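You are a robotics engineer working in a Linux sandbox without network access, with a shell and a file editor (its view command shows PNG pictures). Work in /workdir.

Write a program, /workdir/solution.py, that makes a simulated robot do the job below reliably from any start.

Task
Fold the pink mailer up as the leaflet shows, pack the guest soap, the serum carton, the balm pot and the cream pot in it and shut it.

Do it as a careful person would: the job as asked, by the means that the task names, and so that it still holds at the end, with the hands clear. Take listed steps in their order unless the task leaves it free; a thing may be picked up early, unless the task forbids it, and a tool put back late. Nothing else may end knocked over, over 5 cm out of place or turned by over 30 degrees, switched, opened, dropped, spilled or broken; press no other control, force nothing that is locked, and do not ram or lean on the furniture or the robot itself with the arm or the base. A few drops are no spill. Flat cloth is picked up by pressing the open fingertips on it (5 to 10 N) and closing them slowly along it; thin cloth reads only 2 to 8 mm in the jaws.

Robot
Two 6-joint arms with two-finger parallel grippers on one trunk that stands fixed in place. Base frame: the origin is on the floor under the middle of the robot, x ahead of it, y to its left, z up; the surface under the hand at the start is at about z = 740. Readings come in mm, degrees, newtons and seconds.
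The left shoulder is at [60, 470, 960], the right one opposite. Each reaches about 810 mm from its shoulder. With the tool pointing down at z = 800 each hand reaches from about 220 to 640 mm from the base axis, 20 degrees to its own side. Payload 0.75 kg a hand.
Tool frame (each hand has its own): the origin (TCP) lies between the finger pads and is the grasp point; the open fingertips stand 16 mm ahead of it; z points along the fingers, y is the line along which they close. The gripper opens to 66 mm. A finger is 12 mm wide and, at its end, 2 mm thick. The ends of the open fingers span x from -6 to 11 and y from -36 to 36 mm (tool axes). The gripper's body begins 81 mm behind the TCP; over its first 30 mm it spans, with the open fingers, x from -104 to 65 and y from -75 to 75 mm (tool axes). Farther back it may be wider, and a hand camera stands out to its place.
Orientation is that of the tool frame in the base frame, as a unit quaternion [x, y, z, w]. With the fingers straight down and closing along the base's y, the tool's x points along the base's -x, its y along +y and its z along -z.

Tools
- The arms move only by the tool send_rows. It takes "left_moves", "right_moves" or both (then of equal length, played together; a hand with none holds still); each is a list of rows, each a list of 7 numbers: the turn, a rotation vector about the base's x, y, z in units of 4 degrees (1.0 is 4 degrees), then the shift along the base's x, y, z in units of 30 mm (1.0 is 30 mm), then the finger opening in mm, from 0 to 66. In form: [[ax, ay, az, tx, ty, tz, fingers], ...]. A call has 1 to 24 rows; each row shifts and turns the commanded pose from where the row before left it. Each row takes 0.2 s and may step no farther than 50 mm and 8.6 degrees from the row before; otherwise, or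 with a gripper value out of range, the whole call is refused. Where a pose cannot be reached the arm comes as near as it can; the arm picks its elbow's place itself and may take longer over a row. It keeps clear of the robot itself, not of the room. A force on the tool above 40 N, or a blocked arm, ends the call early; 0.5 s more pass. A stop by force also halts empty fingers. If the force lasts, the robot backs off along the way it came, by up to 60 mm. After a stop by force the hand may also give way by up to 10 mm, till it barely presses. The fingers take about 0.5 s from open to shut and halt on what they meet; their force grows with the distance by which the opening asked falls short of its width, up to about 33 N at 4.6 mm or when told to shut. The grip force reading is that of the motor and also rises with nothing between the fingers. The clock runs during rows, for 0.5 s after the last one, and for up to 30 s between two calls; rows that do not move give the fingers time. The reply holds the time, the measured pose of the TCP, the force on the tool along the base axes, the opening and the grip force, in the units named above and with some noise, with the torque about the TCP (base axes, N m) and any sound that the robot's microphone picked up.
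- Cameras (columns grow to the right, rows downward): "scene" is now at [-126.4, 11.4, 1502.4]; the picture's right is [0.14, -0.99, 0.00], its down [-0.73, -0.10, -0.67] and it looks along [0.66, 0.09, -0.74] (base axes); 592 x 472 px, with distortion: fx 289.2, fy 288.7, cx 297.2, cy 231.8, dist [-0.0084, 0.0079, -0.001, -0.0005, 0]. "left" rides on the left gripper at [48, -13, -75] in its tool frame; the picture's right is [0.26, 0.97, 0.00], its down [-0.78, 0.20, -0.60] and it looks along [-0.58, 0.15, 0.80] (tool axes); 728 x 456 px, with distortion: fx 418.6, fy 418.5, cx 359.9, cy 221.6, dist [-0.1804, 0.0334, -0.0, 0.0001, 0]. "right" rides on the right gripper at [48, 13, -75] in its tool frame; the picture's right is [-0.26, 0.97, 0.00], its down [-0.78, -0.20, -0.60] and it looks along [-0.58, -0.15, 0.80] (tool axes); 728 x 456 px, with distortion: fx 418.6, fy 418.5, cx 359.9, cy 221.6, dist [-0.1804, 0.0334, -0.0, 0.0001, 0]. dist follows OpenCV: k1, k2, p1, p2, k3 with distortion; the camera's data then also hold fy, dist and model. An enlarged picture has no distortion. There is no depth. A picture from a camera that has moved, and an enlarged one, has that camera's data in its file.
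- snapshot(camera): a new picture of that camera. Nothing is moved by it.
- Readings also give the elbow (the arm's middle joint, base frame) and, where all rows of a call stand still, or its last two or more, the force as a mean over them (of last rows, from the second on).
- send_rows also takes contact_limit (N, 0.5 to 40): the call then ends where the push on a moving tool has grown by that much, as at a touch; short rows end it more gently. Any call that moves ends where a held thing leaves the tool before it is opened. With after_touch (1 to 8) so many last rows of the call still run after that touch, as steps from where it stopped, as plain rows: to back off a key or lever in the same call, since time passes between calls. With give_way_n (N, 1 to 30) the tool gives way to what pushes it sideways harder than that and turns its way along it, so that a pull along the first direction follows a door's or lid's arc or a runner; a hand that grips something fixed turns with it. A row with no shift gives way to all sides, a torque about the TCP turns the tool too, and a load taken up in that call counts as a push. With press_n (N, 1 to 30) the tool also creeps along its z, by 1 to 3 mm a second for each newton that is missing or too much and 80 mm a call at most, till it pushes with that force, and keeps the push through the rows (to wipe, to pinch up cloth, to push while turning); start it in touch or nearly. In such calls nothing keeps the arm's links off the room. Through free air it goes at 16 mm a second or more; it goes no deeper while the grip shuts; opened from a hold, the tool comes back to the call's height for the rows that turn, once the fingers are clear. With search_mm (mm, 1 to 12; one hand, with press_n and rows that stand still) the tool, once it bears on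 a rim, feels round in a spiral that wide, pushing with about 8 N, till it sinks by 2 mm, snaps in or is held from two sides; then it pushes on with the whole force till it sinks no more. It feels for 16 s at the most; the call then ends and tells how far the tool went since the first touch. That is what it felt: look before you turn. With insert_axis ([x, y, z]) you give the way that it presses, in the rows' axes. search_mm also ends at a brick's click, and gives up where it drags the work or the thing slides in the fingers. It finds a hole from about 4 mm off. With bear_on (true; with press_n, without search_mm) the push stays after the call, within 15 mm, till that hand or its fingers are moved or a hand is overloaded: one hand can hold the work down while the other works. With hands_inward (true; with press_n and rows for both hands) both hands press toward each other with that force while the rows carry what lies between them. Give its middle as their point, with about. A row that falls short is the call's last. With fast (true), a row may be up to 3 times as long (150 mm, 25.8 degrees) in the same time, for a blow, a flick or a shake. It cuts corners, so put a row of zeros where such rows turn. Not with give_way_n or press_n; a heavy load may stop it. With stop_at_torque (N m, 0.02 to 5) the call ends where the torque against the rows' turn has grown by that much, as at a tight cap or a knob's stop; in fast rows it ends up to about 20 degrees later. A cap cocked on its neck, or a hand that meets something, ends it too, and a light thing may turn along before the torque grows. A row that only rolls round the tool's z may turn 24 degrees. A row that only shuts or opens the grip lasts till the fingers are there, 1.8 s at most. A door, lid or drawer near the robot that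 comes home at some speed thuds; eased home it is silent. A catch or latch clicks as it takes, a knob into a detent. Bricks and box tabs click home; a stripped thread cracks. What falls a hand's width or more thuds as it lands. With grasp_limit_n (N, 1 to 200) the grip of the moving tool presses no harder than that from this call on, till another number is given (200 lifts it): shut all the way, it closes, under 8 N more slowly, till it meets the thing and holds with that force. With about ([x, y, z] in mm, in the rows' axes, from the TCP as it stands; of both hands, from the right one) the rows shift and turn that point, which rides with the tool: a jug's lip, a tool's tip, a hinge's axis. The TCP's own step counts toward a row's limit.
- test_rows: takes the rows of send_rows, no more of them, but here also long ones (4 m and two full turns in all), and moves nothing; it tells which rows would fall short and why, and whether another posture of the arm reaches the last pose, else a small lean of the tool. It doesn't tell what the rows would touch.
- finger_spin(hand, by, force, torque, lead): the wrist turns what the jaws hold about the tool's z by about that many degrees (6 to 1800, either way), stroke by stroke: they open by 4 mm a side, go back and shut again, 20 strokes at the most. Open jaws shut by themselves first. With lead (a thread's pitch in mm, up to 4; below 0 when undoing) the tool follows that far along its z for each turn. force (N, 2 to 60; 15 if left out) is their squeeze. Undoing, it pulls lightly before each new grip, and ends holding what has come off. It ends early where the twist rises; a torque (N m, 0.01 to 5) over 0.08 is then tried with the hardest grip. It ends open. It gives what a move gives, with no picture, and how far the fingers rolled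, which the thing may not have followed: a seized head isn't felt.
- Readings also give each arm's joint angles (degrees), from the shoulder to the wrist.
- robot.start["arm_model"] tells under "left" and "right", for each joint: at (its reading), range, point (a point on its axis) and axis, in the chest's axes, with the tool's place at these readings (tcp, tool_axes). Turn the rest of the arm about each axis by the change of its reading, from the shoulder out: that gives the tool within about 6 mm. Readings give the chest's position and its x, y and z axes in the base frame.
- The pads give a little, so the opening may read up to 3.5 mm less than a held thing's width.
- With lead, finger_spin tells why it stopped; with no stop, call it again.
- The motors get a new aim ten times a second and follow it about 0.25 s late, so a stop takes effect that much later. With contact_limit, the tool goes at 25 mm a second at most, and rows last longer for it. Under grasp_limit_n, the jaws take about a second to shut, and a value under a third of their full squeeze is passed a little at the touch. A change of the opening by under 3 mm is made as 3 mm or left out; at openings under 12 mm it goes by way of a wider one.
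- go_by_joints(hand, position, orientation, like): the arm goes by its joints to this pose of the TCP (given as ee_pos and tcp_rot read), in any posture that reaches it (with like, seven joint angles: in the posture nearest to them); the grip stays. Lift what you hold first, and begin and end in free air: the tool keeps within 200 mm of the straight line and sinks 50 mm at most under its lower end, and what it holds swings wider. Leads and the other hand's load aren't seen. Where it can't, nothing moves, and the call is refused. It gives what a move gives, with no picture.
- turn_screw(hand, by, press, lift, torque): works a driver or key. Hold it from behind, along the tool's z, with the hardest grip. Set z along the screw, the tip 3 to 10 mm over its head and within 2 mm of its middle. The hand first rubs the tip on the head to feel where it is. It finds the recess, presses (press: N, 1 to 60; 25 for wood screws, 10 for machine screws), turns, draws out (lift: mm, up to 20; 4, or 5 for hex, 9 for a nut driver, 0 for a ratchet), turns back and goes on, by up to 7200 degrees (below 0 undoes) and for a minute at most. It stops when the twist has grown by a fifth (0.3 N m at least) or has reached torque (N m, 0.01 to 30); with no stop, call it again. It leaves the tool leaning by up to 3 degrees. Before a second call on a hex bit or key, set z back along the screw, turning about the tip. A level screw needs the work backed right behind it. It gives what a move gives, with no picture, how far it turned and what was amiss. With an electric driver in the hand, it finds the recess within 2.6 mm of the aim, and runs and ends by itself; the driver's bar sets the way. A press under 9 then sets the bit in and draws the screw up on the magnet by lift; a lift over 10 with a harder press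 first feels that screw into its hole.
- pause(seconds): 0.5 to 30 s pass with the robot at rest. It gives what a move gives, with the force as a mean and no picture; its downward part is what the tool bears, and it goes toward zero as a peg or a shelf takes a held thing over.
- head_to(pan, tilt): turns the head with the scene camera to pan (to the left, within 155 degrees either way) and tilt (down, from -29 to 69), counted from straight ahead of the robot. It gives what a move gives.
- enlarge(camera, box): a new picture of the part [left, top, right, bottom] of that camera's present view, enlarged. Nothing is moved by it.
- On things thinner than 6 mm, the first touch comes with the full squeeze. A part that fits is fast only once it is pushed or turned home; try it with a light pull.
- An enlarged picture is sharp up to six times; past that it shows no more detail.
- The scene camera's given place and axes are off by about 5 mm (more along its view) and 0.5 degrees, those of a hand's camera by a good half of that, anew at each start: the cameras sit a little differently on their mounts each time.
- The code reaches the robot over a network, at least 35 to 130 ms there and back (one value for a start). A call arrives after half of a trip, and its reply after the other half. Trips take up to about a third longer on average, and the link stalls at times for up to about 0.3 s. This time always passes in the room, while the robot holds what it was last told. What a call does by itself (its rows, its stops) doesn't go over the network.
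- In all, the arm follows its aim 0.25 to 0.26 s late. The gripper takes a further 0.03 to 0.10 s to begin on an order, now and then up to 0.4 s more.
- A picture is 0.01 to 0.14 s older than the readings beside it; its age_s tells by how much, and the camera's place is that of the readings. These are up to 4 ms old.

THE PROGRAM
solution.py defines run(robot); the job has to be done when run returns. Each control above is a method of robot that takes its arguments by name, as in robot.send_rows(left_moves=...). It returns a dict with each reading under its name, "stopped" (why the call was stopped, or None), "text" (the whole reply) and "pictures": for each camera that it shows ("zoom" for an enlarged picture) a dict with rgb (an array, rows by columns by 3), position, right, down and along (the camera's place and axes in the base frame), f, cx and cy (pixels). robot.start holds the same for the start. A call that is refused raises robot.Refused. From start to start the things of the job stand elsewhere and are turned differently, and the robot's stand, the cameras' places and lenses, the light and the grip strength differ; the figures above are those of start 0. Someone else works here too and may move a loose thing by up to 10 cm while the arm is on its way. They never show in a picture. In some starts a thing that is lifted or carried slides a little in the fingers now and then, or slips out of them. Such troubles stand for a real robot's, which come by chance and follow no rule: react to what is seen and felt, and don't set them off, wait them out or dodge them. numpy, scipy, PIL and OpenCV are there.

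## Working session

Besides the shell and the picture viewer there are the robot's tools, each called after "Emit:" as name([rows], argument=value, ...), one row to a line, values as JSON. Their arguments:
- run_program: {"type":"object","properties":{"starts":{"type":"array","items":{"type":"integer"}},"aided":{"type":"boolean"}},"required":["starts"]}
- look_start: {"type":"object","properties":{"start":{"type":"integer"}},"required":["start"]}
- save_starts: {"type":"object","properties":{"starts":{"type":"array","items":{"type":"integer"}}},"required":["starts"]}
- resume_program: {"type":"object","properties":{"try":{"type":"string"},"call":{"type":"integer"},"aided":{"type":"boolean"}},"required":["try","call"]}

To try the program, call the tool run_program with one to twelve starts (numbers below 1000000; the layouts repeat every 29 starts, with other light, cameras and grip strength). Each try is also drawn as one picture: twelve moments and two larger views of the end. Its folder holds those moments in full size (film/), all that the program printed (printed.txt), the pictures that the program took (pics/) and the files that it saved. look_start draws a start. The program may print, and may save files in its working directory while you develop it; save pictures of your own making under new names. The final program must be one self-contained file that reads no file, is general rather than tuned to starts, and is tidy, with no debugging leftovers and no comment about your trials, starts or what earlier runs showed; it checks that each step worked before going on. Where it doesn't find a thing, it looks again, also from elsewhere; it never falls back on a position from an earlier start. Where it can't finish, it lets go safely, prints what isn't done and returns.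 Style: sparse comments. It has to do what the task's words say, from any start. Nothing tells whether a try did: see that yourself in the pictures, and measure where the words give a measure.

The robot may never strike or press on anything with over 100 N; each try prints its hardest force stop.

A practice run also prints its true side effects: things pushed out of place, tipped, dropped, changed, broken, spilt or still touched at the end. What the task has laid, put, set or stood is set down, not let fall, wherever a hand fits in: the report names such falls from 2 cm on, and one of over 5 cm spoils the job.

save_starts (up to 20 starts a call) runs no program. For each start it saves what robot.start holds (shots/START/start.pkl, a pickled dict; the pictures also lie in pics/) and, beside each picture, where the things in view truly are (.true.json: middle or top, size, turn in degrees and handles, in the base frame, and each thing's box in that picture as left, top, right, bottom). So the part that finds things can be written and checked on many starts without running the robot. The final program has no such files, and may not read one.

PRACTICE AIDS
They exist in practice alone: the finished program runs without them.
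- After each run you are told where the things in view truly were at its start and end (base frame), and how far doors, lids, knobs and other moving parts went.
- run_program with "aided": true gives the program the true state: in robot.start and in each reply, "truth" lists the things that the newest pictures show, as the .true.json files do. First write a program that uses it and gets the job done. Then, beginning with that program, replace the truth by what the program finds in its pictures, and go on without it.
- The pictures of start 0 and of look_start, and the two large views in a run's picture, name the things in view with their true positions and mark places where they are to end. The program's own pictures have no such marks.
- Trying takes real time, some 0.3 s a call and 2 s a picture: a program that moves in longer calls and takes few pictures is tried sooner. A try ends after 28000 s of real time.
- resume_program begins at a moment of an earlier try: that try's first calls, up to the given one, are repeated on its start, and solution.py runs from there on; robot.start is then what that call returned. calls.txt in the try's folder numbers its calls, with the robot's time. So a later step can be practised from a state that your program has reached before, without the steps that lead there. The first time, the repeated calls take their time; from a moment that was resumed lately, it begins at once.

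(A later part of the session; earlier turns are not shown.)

Emit:
run_program(starts=[2046,2047,2048,2049,2050,2051,2052,2053,2054,2055,2056,2057])

```text
start 2046: the program ran to its end; ended at 988 s after 536 calls; force stops 0; side effects: none; picture: runs/113_start2046/film.png
truly, at the start (base frame, mm): pink mailer middle [277.0, -99.0, 741.0], turned -107.0 degrees; guest soap middle [333.0, 280.0, 758.0], turned 15.0 degrees; pink mailer inside top [281.0, -100.0, 743.0], turned -107.0 degrees; serum carton middle [400.0, 393.0, 759.0], turned 6.0 degrees; balm pot middle [424.0, 300.0, 757.0], turned 21.0 degrees; cream pot middle [312.0, 374.0, 759.0], turned -1.0 degrees; pink mailer left outer wall middle [312.0, 18.0, 741.0], turned to -0.0 degrees (shut 90.0, open 0.0); pink mailer left wall top middle [322.0, 49.0, 741.0], turned to 0.0 degrees (shut 90.0, open 0.0); pink mailer left front ear middle [230.0, 35.0, 741.0], turned to -0.0 degrees (shut 90.0, open 0.0); pink mailer left inner wall middle [331.0, 80.0, 741.0], turned to 0.0 degrees (shut 90.0, open 0.0); pink mailer left back ear middle [391.0, -13.0, 741.0], turned to 0.0 degrees (shut 90.0, open 0.0); pink mailer front wall middle [195.0, -74.0, 741.0], turned to 0.0 degrees (shut 90.0, open 0.0); sample board middle [368.0, 336.0, 744.0], turned 11.0 degrees; pink mailer back wall middle [359.0, -124.0, 741.0], turned to -0.0 degrees (shut 90.0, open 0.0); pink mailer left lid wing middle [470.0, -49.0, 741.0], turned to 0.0 degrees (shut 90.0, open 0.0); mailer leaflet middle [600.0, 325.0, 873.0], turned -90.0 degrees
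truly, at the end (base frame, mm): pink mailer middle [350.0, -12.0, 741.0], turned -99.0 degrees; cream pot middle [330.0, -4.0, 754.0], turned 171.0 degrees; orange cloth middle [294.0, -523.0, 765.0], its own corners [[380.0, -498.0, 745.0], [362.0, -568.0, 745.0], [328.0, -565.0, 750.0], [233.0, -440.0, 745.0]], 26% lying open; cloth tray middle [310.0, -525.0, 752.0], turned -90.0 degrees; sample board middle [368.0, 336.0, 744.0], turned 11.0 degrees; mailer leaflet middle [600.0, 325.0, 873.0], turned -90.0 degrees; pink mailer right wall top middle [335.0, -101.0, 799.0], turned to 93.4 degrees (shut 90.0, open 0.0); pink mailer right outer wall middle [335.0, -104.0, 771.0], turned to 89.5 degrees (shut 90.0, open 0.0)
truly, parts that move: pink mailer left outer wall turns from 90 (shut) to 0 (open) degrees: -0 at the start, -0 to 90.5 on the way, 89.5 at the end; pink mailer left wall top turns from 90 (shut) to 0 (open) degrees: 0 at the start, 0 to 99.2 on the way, 93.1 at the end; pink mailer left front ear turns from 90 (shut) to 0 (open) degrees: -0 at the start, -71.7 to 172 on the way, 89.5 at the end; pink mailer left inner wall turns from 90 (shut) to 0 (open) degrees: 0 at the start, 0 to 110.2 on the way, 86.2 at the end; pink mailer left back ear turns from 90 (shut) to 0 (open) degrees: 0 at the start, -55.9 to 172 on the way, 89.5 at the end; pink mailer front wall turns from 90 (shut) to 0 (open) degrees: 0 at the start, 0 to 159.2 on the way, 89.3 at the end; pink mailer back wall turns from 90 (shut) to 0 (open) degrees: -0 at the start, -0 to 157.2 on the way, 90.9 at the end; pink mailer left lid wing turns from 90 (shut) to 0 (open) degrees: 0 at the start, 0 to 172 on the way, 94.5 at the end

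start 2047: the program ran to its end; ended at 1045 s after 538 calls; force stops 0; side effects: none; picture: runs/113_start2047/film.png
truly, at the start (base frame, mm): pink mailer middle [421.0, -128.0, 741.0], turned -121.0 degrees; guest soap middle [521.0, 331.0, 758.0], turned 134.0 degrees; pink mailer inside top [424.0, -130.0, 743.0], turned -121.0 degrees; serum carton middle [390.0, 335.0, 759.0], turned 125.0 degrees; balm pot middle [460.0, 401.0, 757.0], turned 140.0 degrees; cream pot middle [449.0, 267.0, 759.0], turned 118.0 degrees; sample board middle [455.0, 335.0, 744.0], turned 130.0 degrees; pink mailer front wall middle [348.0, -84.0, 741.0], turned to 0.0 degrees (shut 90.0, open 0.0); pink mailer right front ear middle [290.0, -183.0, 741.0], turned to -0.0 degrees (shut 90.0, open 0.0); pink mailer left front ear middle [409.0, 14.0, 741.0], turned to -0.0 degrees (shut 90.0, open 0.0); mailer leaflet middle [700.0, 275.0, 873.0], turned -90.0 degrees; pink mailer right outer wall middle [357.0, -233.0, 741.0], turned to -0.0 degrees (shut 90.0, open 0.0); pink mailer left outer wall middle [485.0, -23.0, 741.0], turned to -0.0 degrees (shut 90.0, open 0.0); pink mailer right wall top middle [341.0, -261.0, 741.0], turned to 0.0 degrees (shut 90.0, open 0.0); pink mailer left wall top middle [501.0, 4.0, 741.0], turned to 0.0 degrees (shut 90.0, open 0.0); pink mailer right inner wall middle [324.0, -288.0, 741.0], turned to 0.0 degrees (shut 90.0, open 0.0)
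truly, at the end (base frame, mm): pink mailer middle [348.0, -11.0, 741.0], turned -98.0 degrees; cream pot middle [326.0, -2.0, 754.0], turned 82.0 degrees; orange cloth middle [394.0, -574.0, 765.0], its own corners [[480.0, -548.0, 745.0], [462.0, -618.0, 745.0], [428.0, -615.0, 750.0], [333.0, -490.0, 745.0]], 26% lying open; cloth tray middle [410.0, -575.0, 752.0], turned -90.0 degrees; sample board middle [455.0, 335.0, 744.0], turned 130.0 degrees; pink mailer right wall top middle [336.0, -101.0, 799.0], turned to 94.2 degrees (shut 90.0, open 0.0)
truly, parts that move: pink mailer front wall turns from 90 (shut) to 0 (open) degrees: 0 at the start, 0 to 159 on the way, 89.3 at the end; pink mailer right front ear turns from 90 (shut) to 0 (open) degrees: -0 at the start, -71.1 to 160 on the way, 89.5 at the end; pink mailer left front ear turns from 90 (shut) to 0 (open) degrees: -0 at the start, -71.1 to 172 on the way, 89.5 at the end; pink mailer right outer wall turns from 90 (shut) to 0 (open) degrees: -0 at the start, -0 to 90.4 on the way, 89.5 at the end; pink mailer left outer wall turns from 90 (shut) to 0 (open) degrees: -0 at the start, -0.1 to 90.4 on the way, 89.5 at the end; pink mailer right wall top turns from 90 (shut) to 0 (open) degrees: 0 at the start, -1.1 to 98.4 on the way, 94.2 at the end; pink mailer left wall top turns from 90 (shut) to 0 (open) degrees: 0 at the start, -0.8 to 99.1 on the way, 94.3 at the end; pink mailer right inner wall turns from 90 (shut) to 0 (open) degrees: 0 at the start, 0 to 104 on the way, 85 at the end

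start 2048: the program ran to its end; ended at 958 s after 513 calls; force stops 0; side effects: none; picture: runs/113_start2048/film.png
truly, at the start (base frame, mm): pink mailer middle [367.0, -97.0, 741.0], turned -98.0 degrees; guest soap middle [462.0, 315.0, 758.0], turned 133.0 degrees; pink mailer inside top [371.0, -97.0, 743.0], turned -98.0 degrees; serum carton middle [331.0, 322.0, 759.0], turned 124.0 degrees; balm pot middle [402.0, 386.0, 757.0], turned 139.0 degrees; cream pot middle [389.0, 253.0, 759.0], turned 117.0 degrees; pink mailer left front ear middle [298.0, 28.0, 741.0], turned to -0.0 degrees (shut 90.0, open 0.0); pink mailer front wall middle [282.0, -86.0, 741.0], turned to 0.0 degrees (shut 90.0, open 0.0); pink mailer left outer wall middle [383.0, 25.0, 741.0], turned to -0.0 degrees (shut 90.0, open 0.0); pink mailer left wall top middle [387.0, 57.0, 741.0], turned to 0.0 degrees (shut 90.0, open 0.0); pink mailer left inner wall middle [391.0, 88.0, 741.0], turned to 0.0 degrees (shut 90.0, open 0.0); pink mailer left back ear middle [465.0, 6.0, 741.0], turned to 0.0 degrees (shut 90.0, open 0.0); sample board middle [396.0, 320.0, 744.0], turned 129.0 degrees; pink mailer back wall middle [452.0, -108.0, 741.0], turned to -0.0 degrees (shut 90.0, open 0.0); pink mailer right front ear middle [268.0, -200.0, 741.0], turned to -0.0 degrees (shut 90.0, open 0.0); pink mailer right outer wall middle [351.0, -218.0, 741.0], turned to -0.0 degrees (shut 90.0, open 0.0)
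truly, at the end (base frame, mm): pink mailer middle [346.0, -15.0, 741.0], turned -100.0 degrees; guest soap middle [334.0, -60.0, 753.0], turned 168.0 degrees; cream pot middle [327.0, -4.0, 754.0], turned 70.0 degrees; orange cloth middle [344.0, -573.0, 765.0], its own corners [[430.0, -548.0, 745.0], [412.0, -618.0, 745.0], [378.0, -615.0, 750.0], [283.0, -490.0, 745.0]], 26% lying open; cloth tray middle [360.0, -575.0, 752.0], turned -90.0 degrees; sample board middle [396.0, 320.0, 744.0], turned 129.0 degrees; mailer leaflet middle [650.0, 275.0, 873.0], turned -90.0 degrees; pink mailer right wall top middle [331.0, -104.0, 799.0], turned to 94.2 degrees (shut 90.0, open 0.0)
truly, parts that move: pink mailer left front ear turns from 90 (shut) to 0 (open) degrees: -0 at the start, -71.8 to 172 on the way, 89.5 at the end; pink mailer front wall turns from 90 (shut) to 0 (open) degrees: 0 at the start, 0 to 159.3 on the way, 89.3 at the end; pink mailer left outer wall turns from 90 (shut) to 0 (open) degrees: -0 at the start, -0.1 to 90.4 on the way, 89.5 at the end; pink mailer left wall top turns from 90 (shut) to 0 (open) degrees: 0 at the start, 0 to 99.3 on the way, 93.3 at the end; pink mailer left inner wall turns from 90 (shut) to 0 (open) degrees: 0 at the start, 0 to 110.3 on the way, 86 at the end; pink mailer left back ear turns from 90 (shut) to 0 (open) degrees: 0 at the start, -52.5 to 172 on the way, 89.5 at the end; pink mailer back wall turns from 90 (shut) to 0 (open) degrees: -0 at the start, -0 to 156.2 on the way, 90.9 at the end; pink mailer right front ear turns from 90 (shut) to 0 (open) degrees: -0 at the start, -71.8 to 158.5 on the way, 89.5 at the end

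start 2049: the program ran to its end; ended at 1009 s after 545 calls; force stops 0; side effects: none; picture: runs/113_start2049/film.png
truly, at the start (base frame, mm): pink mailer middle [359.0, -59.0, 741.0], turned -83.0 degrees; guest soap middle [423.0, 424.0, 758.0], turned -164.0 degrees; pink mailer inside top [363.0, -58.0, 743.0], turned -83.0 degrees; serum carton middle [358.0, 311.0, 759.0], turned -173.0 degrees; balm pot middle [333.0, 403.0, 757.0], turned -158.0 degrees; cream pot middle [446.0, 331.0, 759.0], turned 180.0 degrees; pink mailer left front ear middle [261.0, 45.0, 741.0], turned to -0.0 degrees (shut 90.0, open 0.0); pink mailer left outer wall middle [344.0, 63.0, 741.0], turned to -0.0 degrees (shut 90.0, open 0.0); pink mailer left wall top middle [340.0, 95.0, 741.0], turned to 0.0 degrees (shut 90.0, open 0.0); pink mailer front wall middle [274.0, -69.0, 741.0], turned to 0.0 degrees (shut 90.0, open 0.0); pink mailer left inner wall middle [337.0, 127.0, 741.0], turned to 0.0 degrees (shut 90.0, open 0.0); pink mailer left back ear middle [429.0, 65.0, 741.0], turned to 0.0 degrees (shut 90.0, open 0.0); sample board middle [389.0, 368.0, 744.0], turned -168.0 degrees; pink mailer back wall middle [444.0, -49.0, 741.0], turned to -0.0 degrees (shut 90.0, open 0.0); pink mailer right front ear middle [289.0, -183.0, 741.0], turned to -0.0 degrees (shut 90.0, open 0.0); pink mailer right outer wall middle [373.0, -180.0, 741.0], turned to -0.0 degrees (shut 90.0, open 0.0)
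truly, at the end (base frame, mm): pink mailer middle [352.0, -16.0, 741.0], turned -100.0 degrees; cream pot middle [332.0, -5.0, 754.0], turned 139.0 degrees; orange cloth middle [394.0, -524.0, 765.0], its own corners [[480.0, -498.0, 745.0], [462.0, -568.0, 745.0], [428.0, -565.0, 750.0], [333.0, -440.0, 745.0]], 26% lying open; sample board middle [389.0, 368.0, 744.0], turned -168.0 degrees; cloth tray middle [410.0, -525.0, 752.0], turned -90.0 degrees; pink mailer right wall top middle [337.0, -105.0, 799.0], turned to 93.1 degrees (shut 90.0, open 0.0)
truly, parts that move: pink mailer left front ear turns from 90 (shut) to 0 (open) degrees: -0 at the start, -70.3 to 172 on the way, 89.5 at the end; pink mailer left outer wall turns from 90 (shut) to 0 (open) degrees: -0 at the start, -0.1 to 90.5 on the way, 89.5 at the end; pink mailer left wall top turns from 90 (shut) to 0 (open) degrees: 0 at the start, 0 to 98.8 on the way, 93.5 at the end; pink mailer front wall turns from 90 (shut) to 0 (open) degrees: 0 at the start, 0 to 158.8 on the way, 89.3 at the end; pink mailer left inner wall turns from 90 (shut) to 0 (open) degrees: 0 at the start, 0 to 110.9 on the way, 85.8 at the end; pink mailer left back ear turns from 90 (shut) to 0 (open) degrees: 0 at the start, -55.8 to 172 on the way, 89.5 at the end; pink mailer back wall turns from 90 (shut) to 0 (open) degrees: -0 at the start, -0 to 157.1 on the way, 91.1 at the end; pink mailer right front ear turns from 90 (shut) to 0 (open) degrees: -0 at the start, -70.3 to 156.6 on the way, 89.5 at the end

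start 2050: the program ran to its end; ended at 916 s after 478 calls; force stops 0; side effects: none; picture: runs/113_start2050/film.png
truly, at the start (base frame, mm): pink mailer middle [411.0, -124.0, 741.0], turned -116.0 degrees; guest soap middle [392.0, 300.0, 758.0], turned -98.0 degrees; pink mailer inside top [414.0, -126.0, 743.0], turned -116.0 degrees; serum carton middle [469.0, 194.0, 759.0], turned -107.0 degrees; balm pot middle [374.0, 209.0, 757.0], turned -92.0 degrees; cream pot middle [486.0, 283.0, 759.0], turned -114.0 degrees; sample board middle [429.0, 246.0, 744.0], turned -102.0 degrees; pink mailer front wall middle [334.0, -88.0, 741.0], turned to 0.0 degrees (shut 90.0, open 0.0); pink mailer left front ear middle [384.0, 15.0, 741.0], turned to -0.0 degrees (shut 90.0, open 0.0); pink mailer left inner wall middle [491.0, 44.0, 741.0], turned to 0.0 degrees (shut 90.0, open 0.0); pink mailer left wall top middle [478.0, 15.0, 741.0], turned to 0.0 degrees (shut 90.0, open 0.0); pink mailer right front ear middle [285.0, -192.0, 741.0], turned to -0.0 degrees (shut 90.0, open 0.0); pink mailer left outer wall middle [464.0, -14.0, 741.0], turned to -0.0 degrees (shut 90.0, open 0.0); pink mailer right outer wall middle [358.0, -235.0, 741.0], turned to -0.0 degrees (shut 90.0, open 0.0); mailer leaflet middle [734.0, 262.0, 873.0], turned -86.0 degrees; pink mailer back wall middle [488.0, -161.0, 741.0], turned to -0.0 degrees (shut 90.0, open 0.0)
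truly, at the end (base frame, mm): pink mailer middle [344.0, -14.0, 741.0], turned -98.0 degrees; cream pot middle [325.0, -8.0, 754.0], turned -87.0 degrees; orange cloth middle [444.0, -573.0, 765.0], its own corners [[530.0, -548.0, 745.0], [512.0, -618.0, 745.0], [478.0, -615.0, 750.0], [383.0, -490.0, 745.0]], 26% lying open; cloth tray middle [460.0, -575.0, 752.0], turned -90.0 degrees; sample board middle [429.0, 246.0, 744.0], turned -102.0 degrees; pink mailer right wall top middle [332.0, -103.0, 799.0], turned to 93.3 degrees (shut 90.0, open 0.0); pink mailer right outer wall middle [331.0, -107.0, 771.0], turned to 89.5 degrees (shut 90.0, open 0.0)
truly, parts that move: pink mailer front wall turns from 90 (shut) to 0 (open) degrees: 0 at the start, 0 to 158.7 on the way, 89.3 at the end; pink mailer left front ear turns from 90 (shut) to 0 (open) degrees: -0 at the start, -70.1 to 172 on the way, 89.5 at the end; pink mailer left inner wall turns from 90 (shut) to 0 (open) degrees: 0 at the start, 0 to 110.7 on the way, 86.1 at the end; pink mailer left wall top turns from 90 (shut) to 0 (open) degrees: 0 at the start, 0 to 98.9 on the way, 93.1 at the end; pink mailer right front ear turns from 90 (shut) to 0 (open) degrees: -0 at the start, -70.1 to 157.8 on the way, 89.5 at the end; pink mailer left outer wall turns from 90 (shut) to 0 (open) degrees: -0 at the start, -0.1 to 90.5 on the way, 89.5 at the end; pink mailer right outer wall turns from 90 (shut) to 0 (open) degrees: -0 at the start, -0 to 90.5 on the way, 89.5 at the end; pink mailer back wall turns from 90 (shut) to 0 (open) degrees: -0 at the start, -0 to 157.8 on the way, 90.9 at the end

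start 2051: the program ran to its end; ended at 1020 s after 569 calls; force stops 0; side effects: none; picture: runs/113_start2051/film.png
truly, at the start (base frame, mm): pink mailer middle [387.0, -92.0, 741.0], turned -109.0 degrees; guest soap middle [514.0, 326.0, 758.0], turned 162.0 degrees; pink mailer inside top [391.0, -93.0, 743.0], turned -109.0 degrees; serum carton middle [396.0, 267.0, 759.0], turned 153.0 degrees; balm pot middle [426.0, 359.0, 757.0], turned 168.0 degrees; cream pot middle [481.0, 236.0, 759.0], turned 146.0 degrees; pink mailer left front ear middle [344.0, 44.0, 741.0], turned to -0.0 degrees (shut 90.0, open 0.0); pink mailer front wall middle [306.0, -65.0, 741.0], turned to 0.0 degrees (shut 90.0, open 0.0); pink mailer left outer wall middle [426.0, 24.0, 741.0], turned to -0.0 degrees (shut 90.0, open 0.0); sample board middle [454.0, 298.0, 744.0], turned 158.0 degrees; pink mailer left wall top middle [436.0, 55.0, 741.0], turned to 0.0 degrees (shut 90.0, open 0.0); pink mailer left inner wall middle [446.0, 85.0, 741.0], turned to 0.0 degrees (shut 90.0, open 0.0); pink mailer left back ear middle [503.0, -10.0, 741.0], turned to 0.0 degrees (shut 90.0, open 0.0); pink mailer back wall middle [468.0, -119.0, 741.0], turned to -0.0 degrees (shut 90.0, open 0.0); pink mailer right front ear middle [271.0, -174.0, 741.0], turned to -0.0 degrees (shut 90.0, open 0.0); pink mailer right outer wall middle [348.0, -208.0, 741.0], turned to -0.0 degrees (shut 90.0, open 0.0)
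truly, at the end (base frame, mm): pink mailer middle [347.0, -17.0, 741.0], turned -98.0 degrees; guest soap middle [335.0, -63.0, 753.0], turned 171.0 degrees; balm pot middle [372.0, -12.0, 752.0], turned 159.0 degrees; cream pot middle [324.0, -4.0, 754.0], turned 99.0 degrees; orange cloth middle [394.0, -524.0, 765.0], its own corners [[480.0, -498.0, 745.0], [462.0, -568.0, 745.0], [428.0, -565.0, 750.0], [333.0, -440.0, 745.0]], 26% lying open; cloth tray middle [410.0, -525.0, 752.0], turned -90.0 degrees; sample board middle [454.0, 298.0, 744.0], turned 158.0 degrees; pink mailer right wall top middle [334.0, -106.0, 799.0], turned to 94.5 degrees (shut 90.0, open 0.0); pink mailer right outer wall middle [334.0, -109.0, 771.0], turned to 89.5 degrees (shut 90.0, open 0.0)
truly, parts that move: pink mailer left front ear turns from 90 (shut) to 0 (open) degrees: -0 at the start, -72.6 to 172 on the way, 89.5 at the end; pink mailer front wall turns from 90 (shut) to 0 (open) degrees: 0 at the start, 0 to 159.4 on the way, 89.4 at the end; pink mailer left outer wall turns from 90 (shut) to 0 (open) degrees: -0 at the start, -0.1 to 90.5 on the way, 89.5 at the end; pink mailer left wall top turns from 90 (shut) to 0 (open) degrees: 0 at the start, 0 to 98.9 on the way, 92.9 at the end; pink mailer left inner wall turns from 90 (shut) to 0 (open) degrees: 0 at the start, 0 to 110.8 on the way, 86.4 at the end; pink mailer left back ear turns from 90 (shut) to 0 (open) degrees: 0 at the start, -53.4 to 172 on the way, 89.5 at the end; pink mailer back wall turns from 90 (shut) to 0 (open) degrees: -0 at the start, -0 to 156.5 on the way, 90.9 at the end; pink mailer right front ear turns from 90 (shut) to 0 (open) degrees: -0 at the start, -72.6 to 158 on the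 way, 89.5 at the end

start 2052: the program ran to its end; ended at 961 s after 511 calls; force stops 0; side effects: none; picture: runs/113_start2052/film.png
truly, at the start (base frame, mm): pink mailer middle [312.0, -99.0, 741.0], turned -75.0 degrees; guest soap middle [336.0, 355.0, 758.0], turned -95.0 degrees; pink mailer inside top [316.0, -98.0, 743.0], turned -75.0 degrees; serum carton middle [420.0, 254.0, 759.0], turned -104.0 degrees; balm pot middle [324.0, 263.0, 757.0], turned -89.0 degrees; cream pot middle [432.0, 343.0, 759.0], turned -111.0 degrees; sample board middle [377.0, 303.0, 744.0], turned -99.0 degrees; pink mailer left outer wall middle [281.0, 20.0, 741.0], turned to -0.0 degrees (shut 90.0, open 0.0); pink mailer left front ear middle [202.0, -9.0, 741.0], turned to -0.0 degrees (shut 90.0, open 0.0); pink mailer left wall top middle [273.0, 51.0, 741.0], turned to 0.0 degrees (shut 90.0, open 0.0); pink mailer front wall middle [229.0, -120.0, 741.0], turned to 0.0 degrees (shut 90.0, open 0.0); pink mailer left back ear middle [365.0, 34.0, 741.0], turned to 0.0 degrees (shut 90.0, open 0.0); pink mailer back wall middle [395.0, -77.0, 741.0], turned to -0.0 degrees (shut 90.0, open 0.0); pink mailer left inner wall middle [265.0, 82.0, 741.0], turned to 0.0 degrees (shut 90.0, open 0.0); mailer leaflet middle [625.0, 316.0, 873.0], turned -95.0 degrees; pink mailer left lid wing middle [451.0, 44.0, 741.0], turned to 0.0 degrees (shut 90.0, open 0.0)
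truly, at the end (base frame, mm): pink mailer middle [354.0, -11.0, 741.0], turned -100.0 degrees; cream pot middle [332.0, 0.0, 754.0], turned -153.0 degrees; orange cloth middle [344.0, -523.0, 765.0], its own corners [[430.0, -498.0, 745.0], [412.0, -568.0, 745.0], [378.0, -565.0, 750.0], [283.0, -440.0, 745.0]], 26% lying open; cloth tray middle [360.0, -525.0, 752.0], turned -90.0 degrees; sample board middle [377.0, 303.0, 744.0], turned -99.0 degrees; mailer leaflet middle [625.0, 316.0, 873.0], turned -95.0 degrees; pink mailer right wall top middle [338.0, -100.0, 799.0], turned to 93.6 degrees (shut 90.0, open 0.0)
truly, parts that move: pink mailer left outer wall turns from 90 (shut) to 0 (open) degrees: -0 at the start, -0 to 90.5 on the way, 89.5 at the end; pink mailer left front ear turns from 90 (shut) to 0 (open) degrees: -0 at the start, -71.2 to 172 on the way, 89.5 at the end; pink mailer left wall top turns from 90 (shut) to 0 (open) degrees: 0 at the start, 0 to 98.9 on the way, 93.4 at the end; pink mailer front wall turns from 90 (shut) to 0 (open) degrees: 0 at the start, 0 to 159.1 on the way, 89.3 at the end; pink mailer left back ear turns from 90 (shut) to 0 (open) degrees: 0 at the start, -57 to 172 on the way, 89.5 at the end; pink mailer back wall turns from 90 (shut) to 0 (open) degrees: -0 at the start, -0 to 157.5 on the way, 90.9 at the end; pink mailer left inner wall turns from 90 (shut) to 0 (open) degrees: 0 at the start, 0 to 110.7 on the way, 85.9 at the end; pink mailer left lid wing turns from 90 (shut) to 0 (open) degrees: 0 at the start, 0 to 172 on the way, 94.1 at the end

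start 2053: the program ran to its end; ended at 1096 s after 589 calls; force stops 0; side effects: none; picture: runs/113_start2053/film.png
truly, at the start (base frame, mm): pink mailer middle [351.0, -99.0, 741.0], turned -110.0 degrees; guest soap middle [292.0, 347.0, 758.0], turned -12.0 degrees; pink mailer inside top [354.0, -100.0, 743.0], turned -110.0 degrees; serum carton middle [402.0, 418.0, 759.0], turned -21.0 degrees; balm pot middle [382.0, 324.0, 757.0], turned -6.0 degrees; cream pot middle [315.0, 441.0, 759.0], turned -28.0 degrees; pink mailer left front ear middle [311.0, 38.0, 741.0], turned to -0.0 degrees (shut 90.0, open 0.0); pink mailer front wall middle [271.0, -69.0, 741.0], turned to 0.0 degrees (shut 90.0, open 0.0); pink mailer left outer wall middle [393.0, 16.0, 741.0], turned to -0.0 degrees (shut 90.0, open 0.0); pink mailer left wall top middle [404.0, 47.0, 741.0], turned to 0.0 degrees (shut 90.0, open 0.0); sample board middle [348.0, 382.0, 744.0], turned -16.0 degrees; pink mailer left inner wall middle [415.0, 76.0, 741.0], turned to 0.0 degrees (shut 90.0, open 0.0); pink mailer left back ear middle [469.0, -20.0, 741.0], turned to 0.0 degrees (shut 90.0, open 0.0); pink mailer right front ear middle [232.0, -177.0, 741.0], turned to -0.0 degrees (shut 90.0, open 0.0); pink mailer back wall middle [431.0, -128.0, 741.0], turned to -0.0 degrees (shut 90.0, open 0.0); pink mailer right outer wall middle [308.0, -214.0, 741.0], turned to -0.0 degrees (shut 90.0, open 0.0)
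truly, at the end (base frame, mm): pink mailer middle [350.0, -18.0, 741.0], turned -100.0 degrees; cream pot middle [331.0, -6.0, 754.0], turned 118.0 degrees; orange cloth middle [344.0, -523.0, 765.0], its own corners [[430.0, -498.0, 745.0], [412.0, -568.0, 745.0], [378.0, -565.0, 750.0], [283.0, -440.0, 745.0]], 26% lying open; sample board middle [348.0, 382.0, 744.0], turned -16.0 degrees; cloth tray middle [360.0, -525.0, 752.0], turned -90.0 degrees; mailer leaflet middle [649.0, 298.0, 873.0], turned -86.0 degrees; pink mailer right wall top middle [334.0, -107.0, 799.0], turned to 93.6 degrees (shut 90.0, open 0.0); pink mailer right outer wall middle [333.0, -110.0, 771.0], turned to 89.5 degrees (shut 90.0, open 0.0)
truly, parts that move: pink mailer left front ear turns from 90 (shut) to 0 (open) degrees: -0 at the start, -72.7 to 172 on the way, 89.5 at the end; pink mailer front wall turns from 90 (shut) to 0 (open) degrees: 0 at the start, 0 to 159.5 on the way, 89.3 at the end; pink mailer left outer wall turns from 90 (shut) to 0 (open) degrees: -0 at the start, -0.1 to 90.4 on the way, 89.5 at the end; pink mailer left wall top turns from 90 (shut) to 0 (open) degrees: 0 at the start, 0 to 98.4 on the way, 93.5 at the end; pink mailer left inner wall turns from 90 (shut) to 0 (open) degrees: 0 at the start, 0 to 110.6 on the way, 85.7 at the end; pink mailer left back ear turns from 90 (shut) to 0 (open) degrees: 0 at the start, -51.8 to 171.6 on the way, 89.5 at the end; pink mailer right front ear turns from 90 (shut) to 0 (open) degrees: -0 at the start, -72.7 to 159.7 on the way, 89.5 at the end; pink mailer back wall turns from 90 (shut) to 0 (open) degrees: -0 at the start, -0 to 156 on the way, 90.9 at the end

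start 2054: the program ran to its end; ended at 977 s after 511 calls; force stops 0; side effects: none; picture: runs/113_start2054/film.png
truly, at the start (base frame, mm): pink mailer middle [257.0, -28.0, 741.0], turned -62.0 degrees; guest soap middle [352.0, 307.0, 758.0], turned 2.0 degrees; pink mailer inside top [261.0, -26.0, 743.0], turned -62.0 degrees; serum carton middle [441.0, 403.0, 759.0], turned -7.0 degrees; balm pot middle [445.0, 307.0, 757.0], turned 8.0 degrees; cream pot middle [351.0, 403.0, 759.0], turned -14.0 degrees; pink mailer back wall middle [333.0, 13.0, 741.0], turned to -0.0 degrees (shut 90.0, open 0.0); pink mailer left back ear middle [277.0, 113.0, 741.0], turned to 0.0 degrees (shut 90.0, open 0.0); pink mailer left outer wall middle [199.0, 80.0, 741.0], turned to -0.0 degrees (shut 90.0, open 0.0); pink mailer lid middle [406.0, 53.0, 741.0], turned to -0.0 degrees (shut 90.0, open 0.0); pink mailer left lid wing middle [358.0, 144.0, 741.0], turned to 0.0 degrees (shut 90.0, open 0.0); pink mailer front wall middle [183.0, -69.0, 741.0], turned to 0.0 degrees (shut 90.0, open 0.0); pink mailer right back ear middle [386.0, -89.0, 741.0], turned to 0.0 degrees (shut 90.0, open 0.0); pink mailer right outer wall middle [316.0, -136.0, 741.0], turned to -0.0 degrees (shut 90.0, open 0.0); pink mailer right lid wing middle [456.0, -38.0, 741.0], turned to 0.0 degrees (shut 90.0, open 0.0); pink mailer right wall top middle [331.0, -164.0, 741.0], turned to 0.0 degrees (shut 90.0, open 0.0)
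truly, at the end (base frame, mm): pink mailer middle [351.0, -17.0, 741.0], turned -98.0 degrees; cream pot middle [330.0, -9.0, 754.0], turned -60.0 degrees; orange cloth middle [293.0, -474.0, 765.0], its own corners [[379.0, -449.0, 745.0], [362.0, -519.0, 745.0], [327.0, -516.0, 750.0], [233.0, -391.0, 745.0]], 26% lying open; cloth tray middle [309.0, -476.0, 752.0], turned -90.0 degrees; sample board middle [398.0, 354.0, 744.0], turned -2.0 degrees; mailer leaflet middle [600.0, 375.0, 873.0], turned -90.0 degrees; pink mailer right wall top middle [338.0, -106.0, 799.0], turned to 94.0 degrees (shut 90.0, open 0.0); pink mailer right outer wall middle [338.0, -110.0, 771.0], turned to 89.5 degrees (shut 90.0, open 0.0)
truly, parts that move: pink mailer back wall turns from 90 (shut) to 0 (open) degrees: -0 at the start, -0 to 156.6 on the way, 91 at the end; pink mailer left back ear turns from 90 (shut) to 0 (open) degrees: 0 at the start, -54.1 to 172 on the way, 89.5 at the end; pink mailer left outer wall turns from 90 (shut) to 0 (open) degrees: -0 at the start, -0.1 to 90.5 on the way, 89.5 at the end; pink mailer lid turns from 90 (shut) to 0 (open) degrees: -0 at the start, -5.3 to 91.5 on the way, 91.5 at the end; pink mailer left lid wing turns from 90 (shut) to 0 (open) degrees: 0 at the start, 0 to 172 on the way, 94.6 at the end; pink mailer front wall turns from 90 (shut) to 0 (open) degrees: 0 at the start, 0 to 159 on the way, 89.3 at the end; pink mailer right back ear turns from 90 (shut) to 0 (open) degrees: 0 at the start, -28.5 to 158.2 on the way, 89.5 at the end; pink mailer right outer wall turns from 90 (shut) to 0 (open) degrees: -0 at the start, -0 to 90.5 on the way, 89.5 at the end

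start 2055: the program ran to its end; ended at 888 s after 483 calls; force stops 0; side effects: none; picture: runs/113_start2055/film.png
truly, at the start (base frame, mm): pink mailer middle [368.0, -130.0, 741.0], turned -115.0 degrees; guest soap middle [389.0, 197.0, 758.0], turned 20.0 degrees; pink mailer inside top [371.0, -132.0, 743.0], turned -115.0 degrees; serum carton middle [446.0, 316.0, 759.0], turned 11.0 degrees; balm pot middle [478.0, 225.0, 757.0], turned 26.0 degrees; cream pot middle [360.0, 289.0, 759.0], turned 4.0 degrees; pink mailer front wall middle [291.0, -94.0, 741.0], turned to 0.0 degrees (shut 90.0, open 0.0); pink mailer left front ear middle [340.0, 9.0, 741.0], turned to -0.0 degrees (shut 90.0, open 0.0); sample board middle [419.0, 256.0, 744.0], turned 16.0 degrees; pink mailer left outer wall middle [420.0, -20.0, 741.0], turned to -0.0 degrees (shut 90.0, open 0.0); pink mailer left wall top middle [434.0, 10.0, 741.0], turned to 0.0 degrees (shut 90.0, open 0.0); pink mailer back wall middle [445.0, -167.0, 741.0], turned to -0.0 degrees (shut 90.0, open 0.0); mailer leaflet middle [688.0, 258.0, 873.0], turned -96.0 degrees; pink mailer left inner wall middle [447.0, 39.0, 741.0], turned to 0.0 degrees (shut 90.0, open 0.0); pink mailer left back ear middle [493.0, -62.0, 741.0], turned to 0.0 degrees (shut 90.0, open 0.0); pink mailer right front ear middle [243.0, -198.0, 741.0], turned to -0.0 degrees (shut 90.0, open 0.0)
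truly, at the end (base frame, mm): pink mailer middle [349.0, -16.0, 741.0], turned -98.0 degrees; guest soap middle [338.0, -66.0, 753.0], turned -11.0 degrees; cream pot middle [327.0, -7.0, 754.0], turned -36.0 degrees; orange cloth middle [394.0, -574.0, 765.0], its own corners [[480.0, -548.0, 745.0], [462.0, -618.0, 745.0], [428.0, -615.0, 750.0], [333.0, -490.0, 745.0]], 26% lying open; cloth tray middle [410.0, -575.0, 752.0], turned -90.0 degrees; sample board middle [419.0, 256.0, 744.0], turned 16.0 degrees; pink mailer right wall top middle [336.0, -105.0, 799.0], turned to 94.3 degrees (shut 90.0, open 0.0)
truly, parts that move: pink mailer front wall turns from 90 (shut) to 0 (open) degrees: 0 at the start, 0 to 158.8 on the way, 89.3 at the end; pink mailer left front ear turns from 90 (shut) to 0 (open) degrees: -0 at the start, -70.3 to 172 on the way, 89.5 at the end; pink mailer left outer wall turns from 90 (shut) to 0 (open) degrees: -0 at the start, -0.1 to 90.4 on the way, 89.6 at the end; pink mailer left wall top turns from 90 (shut) to 0 (open) degrees: 0 at the start, -0.6 to 98.7 on the way, 94.6 at the end; pink mailer back wall turns from 90 (shut) to 0 (open) degrees: -0 at the start, -0 to 158.7 on the way, 90.9 at the end; pink mailer left inner wall turns from 90 (shut) to 0 (open) degrees: 0 at the start, 0 to 110.3 on the way, 84.7 at the end; pink mailer left back ear turns from 90 (shut) to 0 (open) degrees: 0 at the start, -60.4 to 172 on the way, 89.5 at the end; pink mailer right front ear turns from 90 (shut) to 0 (open) degrees: -0 at the start, -70.3 to 157.1 on the way, 89.5 at the end

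start 2056: the program ran to its end; ended at 933 s after 523 calls; force stops 0; side effects: none; picture: runs/113_start2056/film.png
truly, at the start (base frame, mm): pink mailer middle [401.0, -234.0, 741.0], turned -93.0 degrees; guest soap middle [536.0, 275.0, 758.0], turned 180.0 degrees; pink mailer inside top [405.0, -234.0, 743.0], turned -93.0 degrees; serum carton middle [442.0, 183.0, 759.0], turned 171.0 degrees; balm pot middle [443.0, 279.0, 757.0], turned -174.0 degrees; cream pot middle [532.0, 179.0, 759.0], turned 164.0 degrees; pink mailer left outer wall middle [409.0, -111.0, 741.0], turned to -0.0 degrees (shut 90.0, open 0.0); pink mailer left front ear middle [324.0, -114.0, 741.0], turned to -0.0 degrees (shut 90.0, open 0.0); pink mailer front wall middle [316.0, -229.0, 741.0], turned to 0.0 degrees (shut 90.0, open 0.0); pink mailer left wall top middle [411.0, -79.0, 741.0], turned to 0.0 degrees (shut 90.0, open 0.0); pink mailer left back ear middle [492.0, -124.0, 741.0], turned to 0.0 degrees (shut 90.0, open 0.0); pink mailer back wall middle [487.0, -239.0, 741.0], turned to -0.0 degrees (shut 90.0, open 0.0); pink mailer left inner wall middle [412.0, -47.0, 741.0], turned to 0.0 degrees (shut 90.0, open 0.0); pink mailer right front ear middle [311.0, -343.0, 741.0], turned to -0.0 degrees (shut 90.0, open 0.0); pink mailer right outer wall middle [394.0, -356.0, 741.0], turned to -0.0 degrees (shut 90.0, open 0.0); pink mailer left lid wing middle [578.0, -141.0, 741.0], turned to 0.0 degrees (shut 90.0, open 0.0)
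truly, at the end (base frame, mm): pink mailer middle [349.0, -15.0, 741.0], turned -98.0 degrees; guest soap middle [342.0, -62.0, 753.0], turned 169.0 degrees; cream pot middle [330.0, -9.0, 754.0], turned 124.0 degrees; orange cloth middle [444.0, -674.0, 765.0], its own corners [[530.0, -648.0, 745.0], [512.0, -718.0, 745.0], [478.0, -715.0, 750.0], [383.0, -590.0, 745.0]], 26% lying open; cloth tray middle [460.0, -675.0, 752.0], turned -90.0 degrees; sample board middle [487.0, 230.0, 744.0], turned 176.0 degrees; pink mailer right wall top middle [337.0, -104.0, 799.0], turned to 93.0 degrees (shut 90.0, open 0.0); pink mailer right outer wall middle [337.0, -108.0, 771.0], turned to 89.5 degrees (shut 90.0, open 0.0)
truly, parts that move: pink mailer left outer wall turns from 90 (shut) to 0 (open) degrees: -0 at the start, -0 to 90.5 on the way, 89.5 at the end; pink mailer left front ear turns from 90 (shut) to 0 (open) degrees: -0 at the start, -68.6 to 172 on the way, 89.5 at the end; pink mailer front wall turns from 90 (shut) to 0 (open) degrees: 0 at the start, 0 to 158.6 on the way, 89.3 at the end; pink mailer left wall top turns from 90 (shut) to 0 (open) degrees: 0 at the start, -0.3 to 99.1 on the way, 93.6 at the end; pink mailer left back ear turns from 90 (shut) to 0 (open) degrees: 0 at the start, -51.2 to 172 on the way, 89.5 at the end; pink mailer back wall turns from 90 (shut) to 0 (open) degrees: -0 at the start, -0 to 155.9 on the way, 90.9 at the end; pink mailer left inner wall turns from 90 (shut) to 0 (open) degrees: 0 at the start, 0 to 110.2 on the way, 85.7 at the end; pink mailer right front ear turns from 90 (shut) to 0 (open) degrees: -0 at the start, -68.6 to 156.6 on the way, 89.5 at the end

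start 2057: the program ran to its end; ended at 965 s after 499 calls; force stops 0; side effects: none; picture: runs/113_start2057/film.png
truly, at the start (base frame, mm): pink mailer middle [371.0, -96.0, 741.0], turned -111.0 degrees; guest soap middle [410.0, 388.0, 758.0], turned -102.0 degrees; pink mailer inside top [375.0, -97.0, 743.0], turned -111.0 degrees; serum carton middle [481.0, 278.0, 759.0], turned -111.0 degrees; balm pot middle [387.0, 298.0, 757.0], turned -96.0 degrees; cream pot middle [504.0, 365.0, 759.0], turned -118.0 degrees; pink mailer front wall middle [292.0, -65.0, 741.0], turned to 0.0 degrees (shut 90.0, open 0.0); sample board middle [445.0, 332.0, 744.0], turned -106.0 degrees; pink mailer left front ear middle [335.0, 42.0, 741.0], turned to -0.0 degrees (shut 90.0, open 0.0); pink mailer left outer wall middle [416.0, 18.0, 741.0], turned to -0.0 degrees (shut 90.0, open 0.0); pink mailer right front ear middle [251.0, -172.0, 741.0], turned to -0.0 degrees (shut 90.0, open 0.0); pink mailer left wall top middle [428.0, 48.0, 741.0], turned to 0.0 degrees (shut 90.0, open 0.0); pink mailer left inner wall middle [439.0, 78.0, 741.0], turned to 0.0 degrees (shut 90.0, open 0.0); pink mailer right outer wall middle [327.0, -210.0, 741.0], turned to -0.0 degrees (shut 90.0, open 0.0); pink mailer back wall middle [451.0, -127.0, 741.0], turned to -0.0 degrees (shut 90.0, open 0.0); pink mailer left back ear middle [492.0, -19.0, 741.0], turned to 0.0 degrees (shut 90.0, open 0.0)
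truly, at the end (base frame, mm): pink mailer middle [350.0, -8.0, 741.0], turned -99.0 degrees; cream pot middle [326.0, 2.0, 754.0], turned -92.0 degrees; orange cloth middle [394.0, -524.0, 765.0], its own corners [[480.0, -498.0, 745.0], [462.0, -568.0, 745.0], [428.0, -565.0, 750.0], [333.0, -440.0, 745.0]], 26% lying open; cloth tray middle [410.0, -525.0, 752.0], turned -90.0 degrees; sample board middle [445.0, 332.0, 744.0], turned -106.0 degrees; pink mailer right wall top middle [336.0, -97.0, 799.0], turned to 94.4 degrees (shut 90.0, open 0.0)
truly, parts that move: pink mailer front wall turns from 90 (shut) to 0 (open) degrees: 0 at the start, 0 to 159.5 on the way, 89.3 at the end; pink mailer left front ear turns from 90 (shut) to 0 (open) degrees: -0 at the start, -72.9 to 172 on the way, 89.5 at the end; pink mailer left outer wall turns from 90 (shut) to 0 (open) degrees: -0 at the start, -0.1 to 90.4 on the way, 89.5 at the end; pink mailer right front ear turns from 90 (shut) to 0 (open) degrees: -0 at the start, -72.9 to 158.7 on the way, 89.5 at the end; pink mailer left wall top turns from 90 (shut) to 0 (open) degrees: 0 at the start, 0 to 99.4 on the way, 94.2 at the end; pink mailer left inner wall turns from 90 (shut) to 0 (open) degrees: 0 at the start, 0 to 109.8 on the way, 85.1 at the end; pink mailer right outer wall turns from 90 (shut) to 0 (open) degrees: -0 at the start, -0 to 90.4 on the way, 89.5 at the end; pink mailer back wall turns from 90 (shut) to 0 (open) degrees: -0 at the start, -0 to 158.3 on the way, 91 at the end
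```

```bash
cd /workdir; cp solution.py tmp/solution_113.py; cp -r dev dev_bak_113 2>/dev/null; for d in runs/113_start*; do echo "$d: printed=[$(cat $d/printed.txt)] $(ls $d/pics | grep left.png | awk -F_ '$1>380{printf "%s ",$1}')"; done; python3 tmp/endm.py 113; cat tmp/endm.py
```

```text
runs/113_start2046: printed=[] 442 465 489 513 
runs/113_start2047: printed=[] 422 442 448 472 478 495 513 
runs/113_start2048: printed=[] 427 453 475 493 
runs/113_start2049: printed=[] 457 480 503 525 
runs/113_start2050: printed=[] 396 414 433 453 
runs/113_start2051: printed=[] 487 509 531 549 
runs/113_start2052: printed=[] 430 452 471 492 
runs/113_start2053: printed=[] 437 459 491 503 526 547 570 
runs/113_start2054: printed=[] 429 448 467 487 
runs/113_start2055: printed=[] 401 425 443 463 
runs/113_start2056: printed=[] 437 460 482 502 
runs/113_start2057: printed=[] 407 430 450 475 
import sys,glob,os
from PIL import Image,ImageDraw
run=sys.argv[1]
ds=sorted(glob.glob(f'/workdir/runs/{run}_start*'))
W=330;H=250
def sheet(pick,name,cols=4,crop=None):
    rows=(len(ds)+cols-1)//cols
    M=Image.new('RGB',(cols*W,rows*H))
    for i,d in enumerate(ds):
        f=pick(d)
        im=Image.open(f).convert('RGB')
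        if crop: im=im.crop(crop)
        im.thumbnail((W,H))
        ImageDraw.Draw(im).text((3,3),d[-4:]+' '+os.path.basename(f),fill=(255,255,0))
        M.paste(im,((i%cols)*W,(i//cols)*H))
    M.save(name)
sheet(lambda d:sorted(glob.glob(d+'/pics/*zoom.png'))[-1],'/workdir/tmp/end_zoom.png')
sheet(lambda d:sorted(glob.glob(d+'/pics/*right.png'))[-1],'/workdir/tmp/end_right.png')
def packed(d):
    fs=sorted(glob.glob(d+'/pics/*.png'))
    k=max(i for i,f in enumerate(fs) if f.endswith('left.png'))
    return [f for f in fs[k:] if f.endswith('zoom.png')][1]
sheet(packed,'/workdir/tmp/end_pack.png')
```

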